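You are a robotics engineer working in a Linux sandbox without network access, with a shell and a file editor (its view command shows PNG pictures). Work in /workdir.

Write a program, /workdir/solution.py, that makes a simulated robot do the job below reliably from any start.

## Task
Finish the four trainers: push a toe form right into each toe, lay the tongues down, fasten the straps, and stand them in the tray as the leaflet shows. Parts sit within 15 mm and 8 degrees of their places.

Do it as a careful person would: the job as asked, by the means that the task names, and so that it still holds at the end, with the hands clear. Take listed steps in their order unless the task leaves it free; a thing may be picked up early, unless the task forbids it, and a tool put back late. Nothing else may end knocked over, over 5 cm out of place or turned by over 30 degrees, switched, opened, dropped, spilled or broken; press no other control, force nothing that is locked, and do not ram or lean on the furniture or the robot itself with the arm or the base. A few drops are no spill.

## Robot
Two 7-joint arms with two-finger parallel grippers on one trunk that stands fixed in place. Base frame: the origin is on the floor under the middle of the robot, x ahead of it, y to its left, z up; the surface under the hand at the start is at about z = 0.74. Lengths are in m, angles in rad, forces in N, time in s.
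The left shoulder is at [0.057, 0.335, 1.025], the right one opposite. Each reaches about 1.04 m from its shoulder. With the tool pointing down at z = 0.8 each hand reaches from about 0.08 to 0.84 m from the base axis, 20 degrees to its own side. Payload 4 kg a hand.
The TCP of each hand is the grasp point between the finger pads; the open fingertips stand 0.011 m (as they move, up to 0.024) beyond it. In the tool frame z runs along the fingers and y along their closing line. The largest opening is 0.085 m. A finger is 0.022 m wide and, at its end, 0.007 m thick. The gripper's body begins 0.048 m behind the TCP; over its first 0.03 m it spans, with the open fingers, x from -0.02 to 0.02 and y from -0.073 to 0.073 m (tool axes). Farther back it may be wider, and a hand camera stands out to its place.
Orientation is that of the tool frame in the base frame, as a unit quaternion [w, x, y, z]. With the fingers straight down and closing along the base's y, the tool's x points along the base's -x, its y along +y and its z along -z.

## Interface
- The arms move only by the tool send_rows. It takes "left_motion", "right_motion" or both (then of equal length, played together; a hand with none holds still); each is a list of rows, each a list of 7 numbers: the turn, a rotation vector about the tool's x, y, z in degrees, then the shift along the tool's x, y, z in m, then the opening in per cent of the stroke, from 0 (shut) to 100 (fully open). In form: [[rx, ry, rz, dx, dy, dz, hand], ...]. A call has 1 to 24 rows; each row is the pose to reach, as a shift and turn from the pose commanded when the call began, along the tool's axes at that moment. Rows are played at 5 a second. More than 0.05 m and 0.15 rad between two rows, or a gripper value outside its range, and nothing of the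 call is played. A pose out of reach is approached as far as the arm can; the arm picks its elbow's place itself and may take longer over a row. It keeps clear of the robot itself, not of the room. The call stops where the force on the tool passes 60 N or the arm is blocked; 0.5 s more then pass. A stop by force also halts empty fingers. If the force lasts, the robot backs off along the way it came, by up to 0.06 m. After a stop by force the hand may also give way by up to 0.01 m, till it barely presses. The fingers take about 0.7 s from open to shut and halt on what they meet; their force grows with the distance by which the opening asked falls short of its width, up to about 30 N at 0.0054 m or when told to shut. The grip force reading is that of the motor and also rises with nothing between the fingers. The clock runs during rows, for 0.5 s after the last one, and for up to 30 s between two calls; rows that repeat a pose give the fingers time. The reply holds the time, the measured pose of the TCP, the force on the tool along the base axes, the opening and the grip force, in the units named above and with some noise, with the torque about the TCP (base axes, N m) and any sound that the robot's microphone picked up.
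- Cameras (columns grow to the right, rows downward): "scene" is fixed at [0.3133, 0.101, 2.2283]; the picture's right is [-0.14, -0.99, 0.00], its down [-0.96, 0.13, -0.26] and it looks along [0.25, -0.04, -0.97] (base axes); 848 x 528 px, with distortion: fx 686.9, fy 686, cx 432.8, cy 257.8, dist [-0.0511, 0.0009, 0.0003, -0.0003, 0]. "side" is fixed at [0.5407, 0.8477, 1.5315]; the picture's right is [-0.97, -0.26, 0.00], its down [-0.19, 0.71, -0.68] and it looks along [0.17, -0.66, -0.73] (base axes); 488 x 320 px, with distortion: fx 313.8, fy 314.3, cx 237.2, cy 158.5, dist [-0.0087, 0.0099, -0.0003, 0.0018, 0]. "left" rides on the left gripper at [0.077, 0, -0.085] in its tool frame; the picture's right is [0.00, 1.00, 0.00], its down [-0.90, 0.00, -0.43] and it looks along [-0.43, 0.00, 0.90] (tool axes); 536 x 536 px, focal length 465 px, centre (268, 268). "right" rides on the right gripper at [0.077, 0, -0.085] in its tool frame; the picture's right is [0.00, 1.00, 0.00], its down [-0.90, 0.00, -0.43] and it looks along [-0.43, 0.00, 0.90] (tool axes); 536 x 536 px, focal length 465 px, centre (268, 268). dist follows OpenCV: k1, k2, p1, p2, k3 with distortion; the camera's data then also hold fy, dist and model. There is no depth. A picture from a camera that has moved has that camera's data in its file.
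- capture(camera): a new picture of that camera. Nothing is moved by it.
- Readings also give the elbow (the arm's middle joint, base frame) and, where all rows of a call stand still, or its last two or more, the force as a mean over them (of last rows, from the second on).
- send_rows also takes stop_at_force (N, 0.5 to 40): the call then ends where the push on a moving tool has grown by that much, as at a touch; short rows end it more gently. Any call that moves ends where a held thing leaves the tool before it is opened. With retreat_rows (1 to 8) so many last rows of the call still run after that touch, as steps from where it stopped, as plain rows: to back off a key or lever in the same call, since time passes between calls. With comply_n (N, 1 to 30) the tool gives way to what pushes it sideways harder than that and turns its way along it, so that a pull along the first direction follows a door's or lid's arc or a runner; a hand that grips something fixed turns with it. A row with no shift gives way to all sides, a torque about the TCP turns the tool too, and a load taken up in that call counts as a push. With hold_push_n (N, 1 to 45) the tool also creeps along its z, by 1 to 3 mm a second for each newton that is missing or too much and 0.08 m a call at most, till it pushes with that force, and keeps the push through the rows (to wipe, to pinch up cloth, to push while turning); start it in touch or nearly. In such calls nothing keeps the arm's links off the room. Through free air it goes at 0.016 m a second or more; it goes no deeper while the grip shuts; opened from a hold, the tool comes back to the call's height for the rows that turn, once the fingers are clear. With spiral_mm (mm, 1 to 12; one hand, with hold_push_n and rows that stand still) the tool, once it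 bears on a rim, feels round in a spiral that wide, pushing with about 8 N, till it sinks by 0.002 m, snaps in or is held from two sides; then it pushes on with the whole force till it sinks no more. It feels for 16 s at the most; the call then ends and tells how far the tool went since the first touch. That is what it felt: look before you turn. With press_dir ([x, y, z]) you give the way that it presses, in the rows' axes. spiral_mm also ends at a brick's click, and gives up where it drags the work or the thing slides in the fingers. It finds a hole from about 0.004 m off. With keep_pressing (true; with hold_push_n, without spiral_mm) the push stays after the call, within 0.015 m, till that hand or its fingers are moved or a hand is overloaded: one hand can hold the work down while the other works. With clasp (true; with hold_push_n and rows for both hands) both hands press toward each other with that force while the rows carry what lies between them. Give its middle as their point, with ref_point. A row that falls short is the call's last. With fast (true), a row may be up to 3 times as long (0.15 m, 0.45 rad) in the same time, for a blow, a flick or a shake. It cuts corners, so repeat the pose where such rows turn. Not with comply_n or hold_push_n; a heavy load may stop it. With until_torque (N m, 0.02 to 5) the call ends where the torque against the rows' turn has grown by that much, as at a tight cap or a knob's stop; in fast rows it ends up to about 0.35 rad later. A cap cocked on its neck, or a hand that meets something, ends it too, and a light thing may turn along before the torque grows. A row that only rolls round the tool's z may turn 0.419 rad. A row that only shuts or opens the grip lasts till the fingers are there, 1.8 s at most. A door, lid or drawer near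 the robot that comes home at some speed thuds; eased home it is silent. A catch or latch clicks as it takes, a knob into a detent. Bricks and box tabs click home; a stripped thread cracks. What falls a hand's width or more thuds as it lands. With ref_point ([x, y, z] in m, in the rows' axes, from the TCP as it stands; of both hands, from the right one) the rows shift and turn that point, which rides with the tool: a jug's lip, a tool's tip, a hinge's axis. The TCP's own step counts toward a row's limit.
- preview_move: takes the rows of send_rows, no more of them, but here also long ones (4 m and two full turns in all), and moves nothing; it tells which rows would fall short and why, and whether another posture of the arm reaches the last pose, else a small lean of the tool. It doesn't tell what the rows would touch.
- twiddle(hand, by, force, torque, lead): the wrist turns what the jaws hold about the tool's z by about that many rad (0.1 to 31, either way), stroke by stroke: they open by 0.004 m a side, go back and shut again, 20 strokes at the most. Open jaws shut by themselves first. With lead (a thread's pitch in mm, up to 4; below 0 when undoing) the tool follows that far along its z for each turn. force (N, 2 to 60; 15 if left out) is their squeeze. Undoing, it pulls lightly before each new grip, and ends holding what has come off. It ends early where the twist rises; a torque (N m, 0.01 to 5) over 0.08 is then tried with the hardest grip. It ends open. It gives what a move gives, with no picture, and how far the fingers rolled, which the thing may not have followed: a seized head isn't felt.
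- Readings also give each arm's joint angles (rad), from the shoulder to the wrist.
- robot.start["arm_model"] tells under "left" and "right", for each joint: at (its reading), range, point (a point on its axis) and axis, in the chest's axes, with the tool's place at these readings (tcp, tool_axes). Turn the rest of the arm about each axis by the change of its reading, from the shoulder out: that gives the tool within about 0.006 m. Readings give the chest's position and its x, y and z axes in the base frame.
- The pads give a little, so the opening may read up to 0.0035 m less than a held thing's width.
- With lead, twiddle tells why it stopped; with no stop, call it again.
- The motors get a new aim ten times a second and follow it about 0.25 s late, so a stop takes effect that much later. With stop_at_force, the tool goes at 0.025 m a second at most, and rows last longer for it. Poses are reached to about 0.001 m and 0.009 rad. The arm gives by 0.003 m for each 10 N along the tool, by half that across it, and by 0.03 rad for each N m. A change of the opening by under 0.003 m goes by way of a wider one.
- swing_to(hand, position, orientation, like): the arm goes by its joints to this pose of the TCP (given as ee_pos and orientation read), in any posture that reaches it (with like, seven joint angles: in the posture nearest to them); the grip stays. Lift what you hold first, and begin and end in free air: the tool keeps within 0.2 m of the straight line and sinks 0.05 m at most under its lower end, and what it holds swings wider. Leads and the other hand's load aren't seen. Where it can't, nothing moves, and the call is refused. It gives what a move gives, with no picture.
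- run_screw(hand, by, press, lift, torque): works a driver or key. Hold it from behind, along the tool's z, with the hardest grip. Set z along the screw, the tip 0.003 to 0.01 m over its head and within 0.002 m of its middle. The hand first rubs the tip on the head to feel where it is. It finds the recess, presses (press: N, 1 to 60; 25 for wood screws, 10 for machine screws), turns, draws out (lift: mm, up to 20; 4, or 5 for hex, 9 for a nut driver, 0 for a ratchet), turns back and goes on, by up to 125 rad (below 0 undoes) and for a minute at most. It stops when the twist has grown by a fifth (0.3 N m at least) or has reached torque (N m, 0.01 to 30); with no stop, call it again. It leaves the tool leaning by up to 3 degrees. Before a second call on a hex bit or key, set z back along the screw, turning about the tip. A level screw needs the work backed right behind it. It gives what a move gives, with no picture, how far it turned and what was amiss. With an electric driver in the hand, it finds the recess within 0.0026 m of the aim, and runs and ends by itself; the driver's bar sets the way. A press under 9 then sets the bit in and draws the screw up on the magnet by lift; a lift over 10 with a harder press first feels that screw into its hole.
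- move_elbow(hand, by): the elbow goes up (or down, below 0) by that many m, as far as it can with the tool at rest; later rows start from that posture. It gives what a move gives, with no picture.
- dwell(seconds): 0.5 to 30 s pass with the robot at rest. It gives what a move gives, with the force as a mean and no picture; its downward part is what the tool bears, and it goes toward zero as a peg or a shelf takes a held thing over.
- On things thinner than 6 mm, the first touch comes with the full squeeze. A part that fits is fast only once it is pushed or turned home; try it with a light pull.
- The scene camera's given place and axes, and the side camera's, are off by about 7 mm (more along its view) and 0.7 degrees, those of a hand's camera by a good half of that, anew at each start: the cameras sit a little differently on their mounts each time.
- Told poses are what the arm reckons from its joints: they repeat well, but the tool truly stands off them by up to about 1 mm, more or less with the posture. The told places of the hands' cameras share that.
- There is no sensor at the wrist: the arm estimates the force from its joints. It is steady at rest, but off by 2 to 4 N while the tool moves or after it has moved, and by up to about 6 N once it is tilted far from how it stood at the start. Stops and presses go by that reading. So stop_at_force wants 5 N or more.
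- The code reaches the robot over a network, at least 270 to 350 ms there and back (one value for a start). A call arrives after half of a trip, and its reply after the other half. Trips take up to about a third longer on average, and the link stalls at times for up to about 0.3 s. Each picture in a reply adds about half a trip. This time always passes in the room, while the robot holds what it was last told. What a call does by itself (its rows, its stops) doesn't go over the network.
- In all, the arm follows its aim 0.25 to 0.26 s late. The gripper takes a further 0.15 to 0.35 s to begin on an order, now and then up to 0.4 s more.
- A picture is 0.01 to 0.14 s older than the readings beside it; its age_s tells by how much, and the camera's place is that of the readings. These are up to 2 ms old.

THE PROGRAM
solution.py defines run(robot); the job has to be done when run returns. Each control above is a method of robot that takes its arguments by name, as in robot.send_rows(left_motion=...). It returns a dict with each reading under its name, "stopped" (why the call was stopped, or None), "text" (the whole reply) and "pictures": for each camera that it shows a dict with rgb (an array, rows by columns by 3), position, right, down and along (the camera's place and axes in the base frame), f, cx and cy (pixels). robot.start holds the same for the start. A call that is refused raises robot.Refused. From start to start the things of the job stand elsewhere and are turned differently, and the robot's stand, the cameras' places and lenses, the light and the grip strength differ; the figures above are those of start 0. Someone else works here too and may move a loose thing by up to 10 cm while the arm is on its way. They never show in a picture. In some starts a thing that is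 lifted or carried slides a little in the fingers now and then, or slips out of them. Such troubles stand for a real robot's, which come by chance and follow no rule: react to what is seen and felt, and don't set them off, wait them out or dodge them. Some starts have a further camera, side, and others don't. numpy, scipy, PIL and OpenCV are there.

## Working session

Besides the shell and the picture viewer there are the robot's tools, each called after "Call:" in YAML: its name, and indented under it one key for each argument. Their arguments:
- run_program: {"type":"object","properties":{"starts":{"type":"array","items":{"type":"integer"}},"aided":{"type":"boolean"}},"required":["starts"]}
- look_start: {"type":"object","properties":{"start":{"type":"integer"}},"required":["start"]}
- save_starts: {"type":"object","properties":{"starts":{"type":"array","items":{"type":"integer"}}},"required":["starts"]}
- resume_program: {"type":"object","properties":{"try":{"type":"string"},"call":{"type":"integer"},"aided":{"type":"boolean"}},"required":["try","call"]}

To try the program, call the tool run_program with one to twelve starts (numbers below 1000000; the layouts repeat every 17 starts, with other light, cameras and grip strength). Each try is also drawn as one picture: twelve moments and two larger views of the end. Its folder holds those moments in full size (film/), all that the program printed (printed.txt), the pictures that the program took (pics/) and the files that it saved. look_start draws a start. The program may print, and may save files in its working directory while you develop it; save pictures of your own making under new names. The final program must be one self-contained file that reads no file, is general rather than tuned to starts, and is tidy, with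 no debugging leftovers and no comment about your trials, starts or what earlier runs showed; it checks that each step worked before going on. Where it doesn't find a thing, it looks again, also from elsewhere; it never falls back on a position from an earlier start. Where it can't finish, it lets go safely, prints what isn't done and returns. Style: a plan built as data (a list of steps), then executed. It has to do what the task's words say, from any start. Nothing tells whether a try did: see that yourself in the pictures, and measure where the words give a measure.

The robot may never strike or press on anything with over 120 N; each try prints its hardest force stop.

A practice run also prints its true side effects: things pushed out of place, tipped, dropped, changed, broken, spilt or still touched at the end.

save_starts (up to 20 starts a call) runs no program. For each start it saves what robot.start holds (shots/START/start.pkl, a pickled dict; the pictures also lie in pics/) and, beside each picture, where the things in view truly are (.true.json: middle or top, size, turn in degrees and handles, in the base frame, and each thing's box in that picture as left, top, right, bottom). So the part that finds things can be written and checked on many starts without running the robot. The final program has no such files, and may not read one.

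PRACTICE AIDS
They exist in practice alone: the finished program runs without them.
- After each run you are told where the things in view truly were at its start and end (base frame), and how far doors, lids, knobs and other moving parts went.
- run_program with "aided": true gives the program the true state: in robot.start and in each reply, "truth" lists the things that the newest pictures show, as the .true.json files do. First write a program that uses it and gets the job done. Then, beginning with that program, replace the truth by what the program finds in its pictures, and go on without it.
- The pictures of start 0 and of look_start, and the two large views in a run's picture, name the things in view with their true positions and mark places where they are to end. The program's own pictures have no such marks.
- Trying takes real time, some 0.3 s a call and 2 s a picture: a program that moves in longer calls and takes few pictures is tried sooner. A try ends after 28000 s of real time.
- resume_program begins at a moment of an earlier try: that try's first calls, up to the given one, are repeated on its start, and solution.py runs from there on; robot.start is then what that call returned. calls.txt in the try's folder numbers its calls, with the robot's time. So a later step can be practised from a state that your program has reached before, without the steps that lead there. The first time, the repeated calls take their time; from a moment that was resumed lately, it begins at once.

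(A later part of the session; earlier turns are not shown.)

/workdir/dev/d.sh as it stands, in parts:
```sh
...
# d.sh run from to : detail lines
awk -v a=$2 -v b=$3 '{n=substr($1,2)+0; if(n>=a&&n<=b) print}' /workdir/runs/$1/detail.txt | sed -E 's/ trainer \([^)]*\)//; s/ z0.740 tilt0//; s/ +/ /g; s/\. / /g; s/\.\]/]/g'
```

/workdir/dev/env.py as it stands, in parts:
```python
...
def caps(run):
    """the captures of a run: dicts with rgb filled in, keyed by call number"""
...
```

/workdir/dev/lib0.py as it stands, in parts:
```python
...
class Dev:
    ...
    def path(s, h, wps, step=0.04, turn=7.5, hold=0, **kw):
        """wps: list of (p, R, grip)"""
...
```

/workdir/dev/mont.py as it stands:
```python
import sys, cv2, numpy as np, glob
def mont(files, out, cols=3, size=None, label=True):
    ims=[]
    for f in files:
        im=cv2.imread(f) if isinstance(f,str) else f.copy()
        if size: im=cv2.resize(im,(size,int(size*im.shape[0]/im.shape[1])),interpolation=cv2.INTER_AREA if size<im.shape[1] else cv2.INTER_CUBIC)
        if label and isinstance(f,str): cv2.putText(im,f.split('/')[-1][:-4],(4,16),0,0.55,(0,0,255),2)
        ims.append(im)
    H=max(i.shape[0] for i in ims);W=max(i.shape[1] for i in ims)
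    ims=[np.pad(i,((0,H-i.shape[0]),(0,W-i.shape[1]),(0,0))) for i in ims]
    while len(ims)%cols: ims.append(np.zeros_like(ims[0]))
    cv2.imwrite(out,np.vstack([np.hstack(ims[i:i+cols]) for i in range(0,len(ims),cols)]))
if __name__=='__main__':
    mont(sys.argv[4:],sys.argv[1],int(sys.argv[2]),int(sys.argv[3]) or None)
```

```bash
cd /workdir && for s in 124 131 134; do echo == $s; grep -E "inhand" runs/031_start$s/detail.txt | sed -E 's/ trainer \([^)]*\)//; s/ z0.740 tilt0//; s/ +/ /g; s/\. / /g; s/\.\]/]/g; s/\|.*//; s/F\[[^]]*\]//' | cut -c1-130 | head -60; done; grep -h "left the" runs/031_start1{24,31,34}/printed.txt | cut -c1-220
```

```text
== 124
#36 t104 carry_form:1620 l [0.661 0.489 0.927] g48.1  inhand [-0 1 -1] dtilt -0 dyaw 1 
#38 t106 insert_form:1636 l [0.663 0.488 0.884] g48.1  inhand [-1 0 -0] dtilt -0 dyaw 1 
#39 t110 insert_form:1637 l [0.672 0.488 0.855] g48.1  inhand [-1 -0 -0] dtilt 7 dyaw 0 
#105 t283 carry_form:1620 l [0.651 0.026 0.81 ] g48.1  inhand [ 0 -0 -0] dtilt -0 dyaw -1
#106 t284 move_form:1626 l [0.652 0.025 0.796] g48.1  inhand [ 0 -1 -0] dtilt -0 dyaw -1
#107 t286 move_form:1627 l [0.652 0.025 0.785] g48.1  inhand [ 1 -0 -0] dtilt -0 dyaw -1
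#120 t329 carry_form:1620 l [0.751 0.118 0.825] g47.5  inhand [ 0 0 -0] dtilt -0 dyaw 0
#121 t332 carry_form:1620 l [0.778 0.141 0.81 ] g47.5  inhand [ 1 1 -1] dtilt -0 dyaw 0
#122 t333 move_form:1626 l [0.778 0.141 0.796] g47.5  inhand [ 1 0 -0] dtilt -0 dyaw 0
#123 t335 move_form:1627 l [0.778 0.141 0.784] g47.5  inhand [ 1 0 -0] dtilt -0 dyaw 0
#136 t373 carry_form:1620 l [0.678 0.362 0.927] g48.1  inhand [ 0 1 -0] dtilt -0 dyaw 1 
#138 t375 insert_form:1636 l [0.68 0.362 0.885] g48.1  inhand [ 0 -0 -0] dtilt -0 dyaw 1 
#139 t379 insert_form:1637 l [0.69 0.363 0.855] g47.5  inhand [ 1 1 -0] dtilt 8 dyaw 1 
#219 t584 carry_form:1620 r [0.769 0.03 0.809] g46.8  inhand [ 3 -1 -3] dtilt 5 dyaw 0
#220 t585 move_form:1626 r [0.769 0.029 0.796] g46.8  inhand [ 3 0 -3] dtilt 5 dyaw -1
#221 t587 move_form:1627 r [0.769 0.03 0.788] g47.2  inhand [ 2 -1 -3] dtilt 4 dyaw -0
#234 t616 carry_form:1620 r [ 0.671 -0.217 0.927] g48.1  inhand [ 1 -0 -1] dtilt -0 dyaw 0 
#236 t618 insert_form:1636 r [ 0.673 -0.218 0.884] g48.1  inhand [ 1 -1 -0] dtilt -0 dyaw 0 
#237 t622 insert_form:1637 r [ 0.683 -0.219 0.856] g47.5  inhand [ 1 -0 -0] dtilt 5 dyaw -0 
#302 t784 carry_form:1620 r [ 0.897 -0.186 0.939] g45.2  inhand [ 1 -7 -161] dtilt -0 dyaw -1
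#303 t785 recover:1601 r [ 0.897 -0.187 0.941] g45.2  inhand [ 2 -6 -163] dtilt -0 dyaw -1
#319 t829 carry_form:1620 r [ 0.68 -0.37 0.927] g48.4  inhand [ 1 -0 0] dtilt 0 dyaw 0 
#321 t832 insert_form:1636 r [ 0.682 -0.371 0.884] g48.4  inhand [ 0 -1 0] dtilt -0 dyaw 0 
#322 t836 insert_form:1637 r [ 0.691 -0.374 0.855] g47.5  inhand [ 1 -0 -0] dtilt 7 dyaw 0 
#582 t1471 move_shoe:1828 r [ 0.667 -0.217 0.845] g73.3  inhand [ 0 1 -1] dtilt -0 dyaw 1 
#583 t1473 move_shoe:1828 r [ 0.684 -0.074 0.844] g73.3  inhand [-1 0 -2] dtilt 1 dyaw 0 
#584 t1475 move_shoe:1830 r [ 0.684 -0.074 0.81 ] g73.3  inhand [-0 0 -1] dtilt -0 dyaw 0 
#600 t1515 move_shoe:1828 l [0.66 0.489 0.929] g73.3  inhand [-2 2 -1] dtilt -0 dyaw 0 
#601 t1519 move_shoe:1828 l [0.681 0.134 0.844] g73.3  inhand [-2 1 -0] dtilt -0 dyaw 1 
#602 t1522 move_shoe:1830 l [0.681 0.134 0.81 ] g73.3  inhand [-1 1 -1] dtilt -0 dyaw 0 
#617 t1554 move_shoe:1828 l [0.674 0.362 0.844] g73.3  inhand [-1 -1 -1] dtilt -0 dyaw 0 
#618 t1556 move_shoe:1828 l [0.679 0.239 0.844] g73.3  inhand [-2 -0 -1] dtilt -0 dyaw 0 
#619 t1559 move_shoe:1830 l [0.679 0.239 0.81 ] g73.3  inhand [-1 -0 -1] dtilt -0 dyaw 0 
== 131
#39 t112 carry_form:1620 l [0.615 0.052 0.84 ] g47.3  inhand [-0 -1 -1] dtilt -0 dyaw -0
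#40 t114 carry_form:1620 l [0.601 0.03 0.81 ] g47.3  inhand [-0 -1 -1] dtilt -0 dyaw -0
#41 t116 move_form:1626 l [0.601 0.029 0.798] g47.3  inhand [ 1 -1 -1] dtilt -0 dyaw -0
#42 t117 move_form:1627 l [0.601 0.029 0.785] g47.3  inhand [ 0 -1 -0] dtilt -0 dyaw -0
#55 t154 carry_form:1620 l [0.606 0.16 1.002] g43.7  inhand [ 55 46 -223] dtilt 154 dyaw 155
#56 t155 recover:1601 l [0.604 0.155 1.001] g45.6  inhand [ 59 49 -222] dtilt 154 dyaw 155
#142 t425 recover:1601 l [0.569 0.208 0.783] g58.8  inhand [ -3 0 -10] dtilt 169 dyaw 0
#143 t426 put_back:1595 l [0.569 0.208 0.783] g58.8  inhand [ -3 0 -10] dtilt 169 dyaw 0
#164 t490 recover:1601 l [0.569 0.206 0.783] g58.8  inhand [ -3 1 -10] dtilt 169 dyaw 1
#165 t491 put_back:1595 l [0.569 0.206 0.783] g58.8  inhand [ -3 1 -10] dtilt 169 dyaw 1
#182 t542 recover:1601 l [0.569 0.205 0.783] g60.1  inhand [ -3 -0 -10] dtilt 169 dyaw 6
#183 t543 put_back:1595 l [0.569 0.205 0.783] g60.1  inhand [ -3 -0 -10] dtilt 169 dyaw 6
#200 t598 recover:1601 l [0.567 0.203 0.783] g59.6  inhand [-4 -0 -9] dtilt 170 dyaw 5
#201 t600 put_back:1595 l [0.567 0.203 0.783] g59.6  inhand [-4 -0 -9] dtilt 170 dyaw 5
#260 t785 recover:1601 l [0.567 0.203 0.783] g59.6  inhand [-4 -0 -9] dtilt 169 dyaw 5
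#261 t786 put_back:1595 l [0.567 0.203 0.783] g59.6  inhand [-4 -0 -9] dtilt 169 dyaw 4
== 134
#38 t145 carry_form:1620 l [0.614 0.065 0.9 ] g48.0  inhand [-1 0 -0] dtilt 1 dyaw 0
#39 t148 carry_form:1620 l [0.58 0.029 0.81 ] g48.0  inhand [-1 1 -0] dtilt 1 dyaw -0
#40 t149 move_form:1626 l [0.581 0.029 0.797] g48.0  inhand [-1 1 -0] dtilt 1 dyaw -0
#41 t151 move_form:1627 l [0.581 0.029 0.785] g48.0  inhand [-0 0 -0] dtilt -0 dyaw -0
#54 t189 carry_form:1620 l [0.623 0.496 0.926] g48.0  inhand [ 1 0 -1] dtilt -0 dyaw 0 
#56 t192 insert_form:1636 l [0.625 0.496 0.884] g48.0  inhand [ 1 1 -1] dtilt -0 dyaw 0 
#57 t196 insert_form:1637 l [0.635 0.496 0.856] g47.5  inhand [ 1 1 -1] dtilt 7 dyaw 0 
#99 t318 carry_form:1620 l [0.577 0.232 0.908] g48.0  inhand [-1 -1 -1] dtilt -0 dyaw -0
#100 t320 carry_form:1620 l [0.578 0.233 0.81 ] g48.0  inhand [-1 -1 -0] dtilt -0 dyaw -0 
#101 t322 move_form:1626 l [0.578 0.232 0.796] g48.0  inhand [-1 -1 -1] dtilt -0 dyaw -0 
#102 t323 move_form:1627 l [0.578 0.233 0.785] g48.0  inhand [-1 -0 -0] dtilt -0 dyaw -0 
#115 t369 carry_form:1620 l [0.679 0.142 0.821] g48.4  inhand [ 0 -0 -1] dtilt -0 dyaw 1
#116 t371 carry_form:1620 l [0.695 0.128 0.806] g48.4  inhand [-1 0 -0] dtilt -0 dyaw 0
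#117 t372 move_form:1626 l [0.694 0.128 0.794] g48.4  inhand [-1 1 -0] dtilt -0 dyaw 0
#118 t375 move_form:1627 l [0.694 0.128 0.782] g48.4  inhand [-0 -0 -0] dtilt -0 dyaw 0
#131 t413 carry_form:1620 l [0.634 0.364 0.927] g48.0  inhand [ 0 1 -1] dtilt 0 dyaw -0 
#133 t416 insert_form:1636 l [0.636 0.365 0.884] g48.0  inhand [ 1 0 -1] dtilt -0 dyaw -0 
#134 t420 insert_form:1637 l [0.646 0.366 0.856] g47.5  inhand [ 1 1 -1] dtilt 10 dyaw -0 
#177 t531 carry_form:1620 r [ 0.633 -0.213 0.926] g48.0  inhand [ 2 -0 -1] dtilt -0 dyaw 1 
#179 t534 insert_form:1636 r [ 0.635 -0.214 0.885] g48.0  inhand [ 1 -1 -0] dtilt -0 dyaw 1 
#180 t538 insert_form:1637 r [ 0.644 -0.214 0.855] g47.5  inhand [ 2 -0 -0] dtilt 10 dyaw 1 
#228 t667 move_shoe:1828 r [ 0.605 -0.398 0.811] g73.2  inhand [ 0 -2 -0] dtilt -0 dyaw 0 
#229 t669 move_shoe:1828 r [ 0.604 -0.368 0.812] g73.2  inhand [ 1 -1 -0] dtilt -0 dyaw 1 
#230 t670 move_shoe:1830 r [ 0.605 -0.369 0.804] g73.2  inhand [ 0 -1 -0] dtilt -0 dyaw 0 
#244 t716 carry_form:1620 r [0.683 0.019 0.81 ] g48.4  inhand [ 1 -0 -1] dtilt -0 dyaw 0
#245 t717 move_form:1626 r [0.683 0.019 0.796] g48.4  inhand [ 2 0 -1] dtilt -0 dyaw 0
#246 t718 move_form:1627 r [0.683 0.019 0.784] g48.4  inhand [ 1 0 -0] dtilt -0 dyaw 0
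#259 t749 carry_form:1620 r [ 0.631 -0.292 1.002] g45.1  inhand [225 63 -60] dtilt -46 dyaw -13
#260 t751 recover:1601 r [ 0.631 -0.29 1.003] g45.1  inhand [225 60 -63] dtilt -45 dyaw -13
#768 t1969 move_shoe:1828 r [ 0.645 -0.216 0.844] g73.2  inhand [ 0 0 -0] dtilt -0 dyaw 0 
#769 t1973 move_shoe:1828 r [0.604 0.128 0.844] g73.2  inhand [1 1 0] dtilt -0 dyaw 0 
#770 t1976 move_shoe:1830 r [0.604 0.128 0.809] g73.2  inhand [ 0 1 -0] dtilt -0 dyaw 0 
#784 t2007 move_shoe:1828 l [0.602 0.13 0.844] g72.7  inhand [ 2 1 -1] dtilt -0 dyaw 0 
#785 t2013 move_shoe:1828 l [0.671 0.23 0.844] g72.7  inhand [ 4 -0 -2] dtilt 3 dyaw -0 
#786 t2015 move_shoe:1828 l [0.673 0.23 0.844] g72.7  inhand [ 4 -0 -2] dtilt 3 dyaw -0 
#787 t2018 move_shoe:1830 l [0.673 0.229 0.809] g72.7  inhand [ 4 0 -1] dtilt -0 dyaw -1 
#802 t2060 move_shoe:1828 l [0.631 0.366 0.929] g72.7  inhand [ 1 -1 -5] dtilt 7 dyaw -1 
#803 t2066 move_shoe:1828 l [0.658 0.026 0.928] g72.7  inhand [ 1 -1 -5] dtilt 7 dyaw 0 
#804 t2069 move_shoe:1828 l [ 0.658 -0.083 0.846] g72.7  inhand [ 2 -1 -4] dtilt 8 dyaw -0 
#805 t2072 move_shoe:1830 l [ 0.657 -0.083 0.812] g72.7  inhand [ 2 -1 -2] dtilt 2 dyaw -0 
#822 t2125 move_shoe:1828 l [0.625 0.498 0.928] g73.2  inhand [ 0 0 -1] dtilt -0 dyaw -0 
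#823 t2130 move_shoe:1828 l [0.662 0.136 0.928] g73.2  inhand [ 0 0 -0] dtilt -0 dyaw -1 
#824 t2133 move_shoe:1828 l [0.663 0.021 0.845] g73.2  inhand [ 1 0 -0] dtilt 1 dyaw -1 
#825 t2136 move_shoe:1830 l [0.663 0.021 0.809] g73.2  inhand [ 1 -0 -0] dtilt -0 dyaw -0 
   #43 send_rows stopped in row 3 (left hand): the held thing left the tool; the commanded pose is now the measured one [0.8, 0.8, -1.0]
   #143 send_rows stopped in row 3 (left hand): the held thing left the tool; the commanded pose is now the measured one [1.3, 1.3, 0.2]
   #302 send_rows stopped in row 7 (right hand): the held thing left the tool; the commanded pose is now the measured one [-1.8, 2.1, -2.1]
   #325 send_rows stopped in row 2 (right hand): the held thing left the tool; the commanded pose is now the measured one [-0.8, 1.4, -0.9]
   #55 send_rows heard: thud | stopped in row 13 (left hand): the held thing left the tool; the commanded pose is now the measured one [0.1, 4.5, -0.8]
   #259 send_rows heard: thud, thud | stopped in row 19 (right hand): the held thing left the tool; the commanded pose is now the measured one [-0.7, -2.4, -2.3]
```

```bash
cd /workdir && cat dev/show.py dev/crop.py; ls runs/031_start131/pics | head -60 | tr '\n' ' '; python3 - <<'E'
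import sys; sys.path.insert(0,'dev')
from env import *
C=caps('031_start131')
for n,d in C.items():
    if n>50 and n<145: print(n,d['tag'][:50],d['png'].split('/')[-1],np.round(d['shot']['position'],2))
print([t for t in C[max(C)]['truth'] if t['name']=='toe form'])
E
```

```text
import sys; sys.path.insert(0,'/workdir/dev')
from env import *
# show.py cols size run:n,n,n run:n ...
ims=[]
for a in sys.argv[3:]:
    run,ns=a.split(':'); C=caps(run)
    for n in ns.split(','):
        im=cv2.imread(C[int(n)]['png']); cv2.putText(im,f'{run[4:]} #{n}',(5,20),0,0.7,(0,0,255),2); ims.append(cv2.resize(im,(int(sys.argv[2]),)*2,interpolation=cv2.INTER_AREA))
c=int(sys.argv[1]); ims+=[np.zeros_like(ims[0])]*(-len(ims)%c)
cv2.imwrite('/workdir/v/show.png',np.vstack([np.hstack(ims[i:i+c]) for i in range(0,len(ims),c)]))
import sys; sys.path.insert(0,'/workdir/dev')
from env import *
# crop.py cols run:n,n ... : the opening of the nearest shoe, rectified (toe up)
ims=[]
for a in sys.argv[2:]:
    run,ns=a.split(':'); C=caps(run)
    for n in ns.split(','):
        d=C[int(n)]; P=pic_of(d); aimed=P.camera[:3,3]+P.camera[:3,2]*0.34
        th=min((globals()[k](**v) for k,v in d['things'] if k=='Shoe'),key=lambda t:math.dist(t.pose[:2,3],aimed[:2]))
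        T=[t for t in d['truth'] if t['name']==str(th)]; TP=true_pose(T[0]) if T else fit(th,[(P,P.free)])[1].pose
        g=np.stack(np.meshgrid(np.arange(0.06,-0.115,-0.0006),np.arange(0.05,-0.05,-0.0006),0.0615,indexing='ij'),-1)[:,:,0]
        im=P.sample(rgb_of(d),carry(TP,g))[0][:,:,::-1].copy(); cv2.putText(im,f'{run[9:]} {n}',(3,14),0,0.5,(0,0,255),2); ims.append(im)
c=int(sys.argv[1]); ims+=[np.zeros_like(ims[0])]*(-len(ims)%c)
cv2.imwrite('/workdir/v/show.png',np.vstack([np.hstack(ims[i:i+c]) for i in range(0,len(ims),c)]))
000_left.json 000_left.png 000_right.json 000_right.png 000_scene.json 000_scene.png 000_side.json 000_side.png 005_left.json 005_left.png 007_left.json 007_left.png 010_left.json 010_left.png 012_left.json 012_left.png 016_left.json 016_left.png 020_right.json 020_right.png 022_right.json 022_right.png 025_right.json 025_right.png 028_right.json 028_right.png 031_right.json 031_right.png 037_right.json 037_right.png 041_left.json 041_left.png 044_left.json 044_left.png 049_left.json 049_left.png 066_left.json 066_left.png 071_left.json 071_left.png 081_left.json 081_left.png 084_left.json 084_left.png 086_left.json 086_left.png 089_left.json 089_left.png 092_left.json 092_left.png 094_left.json 094_left.png 097_left.json 097_left.png 099_left.json 099_left.png 102_left.json 102_left.png 104_left.json 104_left.png 52 glance<carry_form<insert_form<put_form_in<fill<car 071_left.png [0.58 0.02 0.95]
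60 search<look_at<inspect<carry_out 081_left.png [0.52 0.15 1.29]
62 look_at<inspect<carry_out 084_left.png [0.58 0.54 1.13]
64 look_at<put_form_in<fill<carry_out 086_left.png [0.53 0.21 1.08]
66 search<look_at<put_form_in<fill<carry_out 089_left.png [0.5  0.21 1.29]
68 look_at<put_form_in<fill<carry_out 092_left.png [0.53 0.21 1.08]
70 search<look_at<put_form_in<fill<carry_out 094_left.png [0.5  0.21 1.29]
72 look_at<put_form_in<fill<carry_out 097_left.png [0.53 0.21 1.08]
74 search<look_at<inspect<carry_out 099_left.png [0.5  0.21 1.29]
76 look_at<inspect<carry_out 102_left.png [0.58 0.54 1.13]
78 look_at<put_form_in<fill<carry_out 104_left.png [0.53 0.21 1.08]
80 search<look_at<put_form_in<fill<carry_out 107_left.png [0.5  0.21 1.29]
82 look_at<put_form_in<fill<carry_out 109_left.png [0.53 0.21 1.08]
84 search<look_at<put_form_in<fill<carry_out 112_left.png [0.5  0.21 1.29]
86 look_at<put_form_in<fill<carry_out 114_left.png [0.53 0.21 1.08]
88 search<look_at<inspect<carry_out 116_left.png [0.5  0.21 1.29]
90 look_at<inspect<carry_out 119_left.png [0.58 0.54 1.13]
92 look_at<put_form_in<fill<carry_out 121_left.png [0.53 0.21 1.08]
94 search<look_at<put_form_in<fill<carry_out 123_left.png [0.5  0.21 1.29]
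96 look_at<put_form_in<fill<carry_out 126_left.png [0.53 0.21 1.08]
98 search<look_at<put_form_in<fill<carry_out 128_left.png [0.5  0.21 1.29]
100 look_at<put_form_in<fill<carry_out 130_left.png [0.53 0.21 1.08]
102 search<look_at<inspect<carry_out 133_left.png [0.5  0.21 1.29]
104 look_at<inspect<carry_out 135_left.png [0.58 0.54 1.13]
106 look_at<put_form_in<fill<carry_out 138_left.png [0.53 0.21 1.08]
108 search<look_at<put_form_in<fill<carry_out 140_left.png [0.5  0.21 1.29]
110 look_at<put_form_in<fill<carry_out 142_left.png [0.53 0.21 1.08]
112 search<look_at<put_form_in<fill<carry_out 144_left.png [0.5  0.21 1.29]
114 look_at<put_form_in<fill<carry_out 147_left.png [0.53 0.21 1.08]
116 search<look_at<inspect<carry_out 149_left.png [0.5  0.21 1.29]
118 look_at<inspect<carry_out 151_left.png [0.58 0.54 1.13]
120 look_at<put_form_in<fill<carry_out 154_left.png [0.53 0.21 1.08]
122 search<look_at<put_form_in<fill<carry_out 156_left.png [0.5  0.21 1.29]
124 look_at<put_form_in<fill<carry_out 158_left.png [0.53 0.21 1.08]
126 search<look_at<put_form_in<fill<carry_out 160_left.png [0.5  0.21 1.29]
128 look_at<put_form_in<fill<carry_out 163_left.png [0.53 0.21 1.08]
130 search<look_at<inspect<carry_out 165_left.png [0.5  0.21 1.29]
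132 look_at<inspect<carry_out 167_left.png [0.58 0.54 1.13]
134 look_at<put_form_in<fill<carry_out 170_left.png [0.53 0.21 1.08]
138 glance<carry_form<move_form<put_form_in<fill<carry 174_left.png [0.65 0.21 0.92]
[{'name': 'toe form', 'centre': [0.575, 0.204, 0.756], 'size': [0.059, 0.115, 0.04], 'yaw': 98.0, 'tilt': 169, 'foot_top_z': [0.725, 0.786]}, {'name': 'toe form', 'centre': [0.843, 0.291, 0.76], 'size': [0.059, 0.115, 0.04], 'yaw': 179.0, 'tilt': 0, 'foot_top_z': [0.74, 0.78]}, {'name': 'toe form', 'centre': [0.877, -0.185, 0.76], 'size': [0.059, 0.115, 0.04], 'yaw': -175.0, 'tilt': 0, 'foot_top_z': [0.74, 0.78]}, {'name': 'toe form', 'centre': [0.851, -0.359, 0.76], 'size': [0.059, 0.115, 0.04], 'yaw': 174.0, 'tilt': 0, 'foot_top_z': [0.74, 0.78]}]
```

```bash
cd /workdir && python3 dev/show.py 3 500 031_start131:60,64,138
```

```text
(no output)
```

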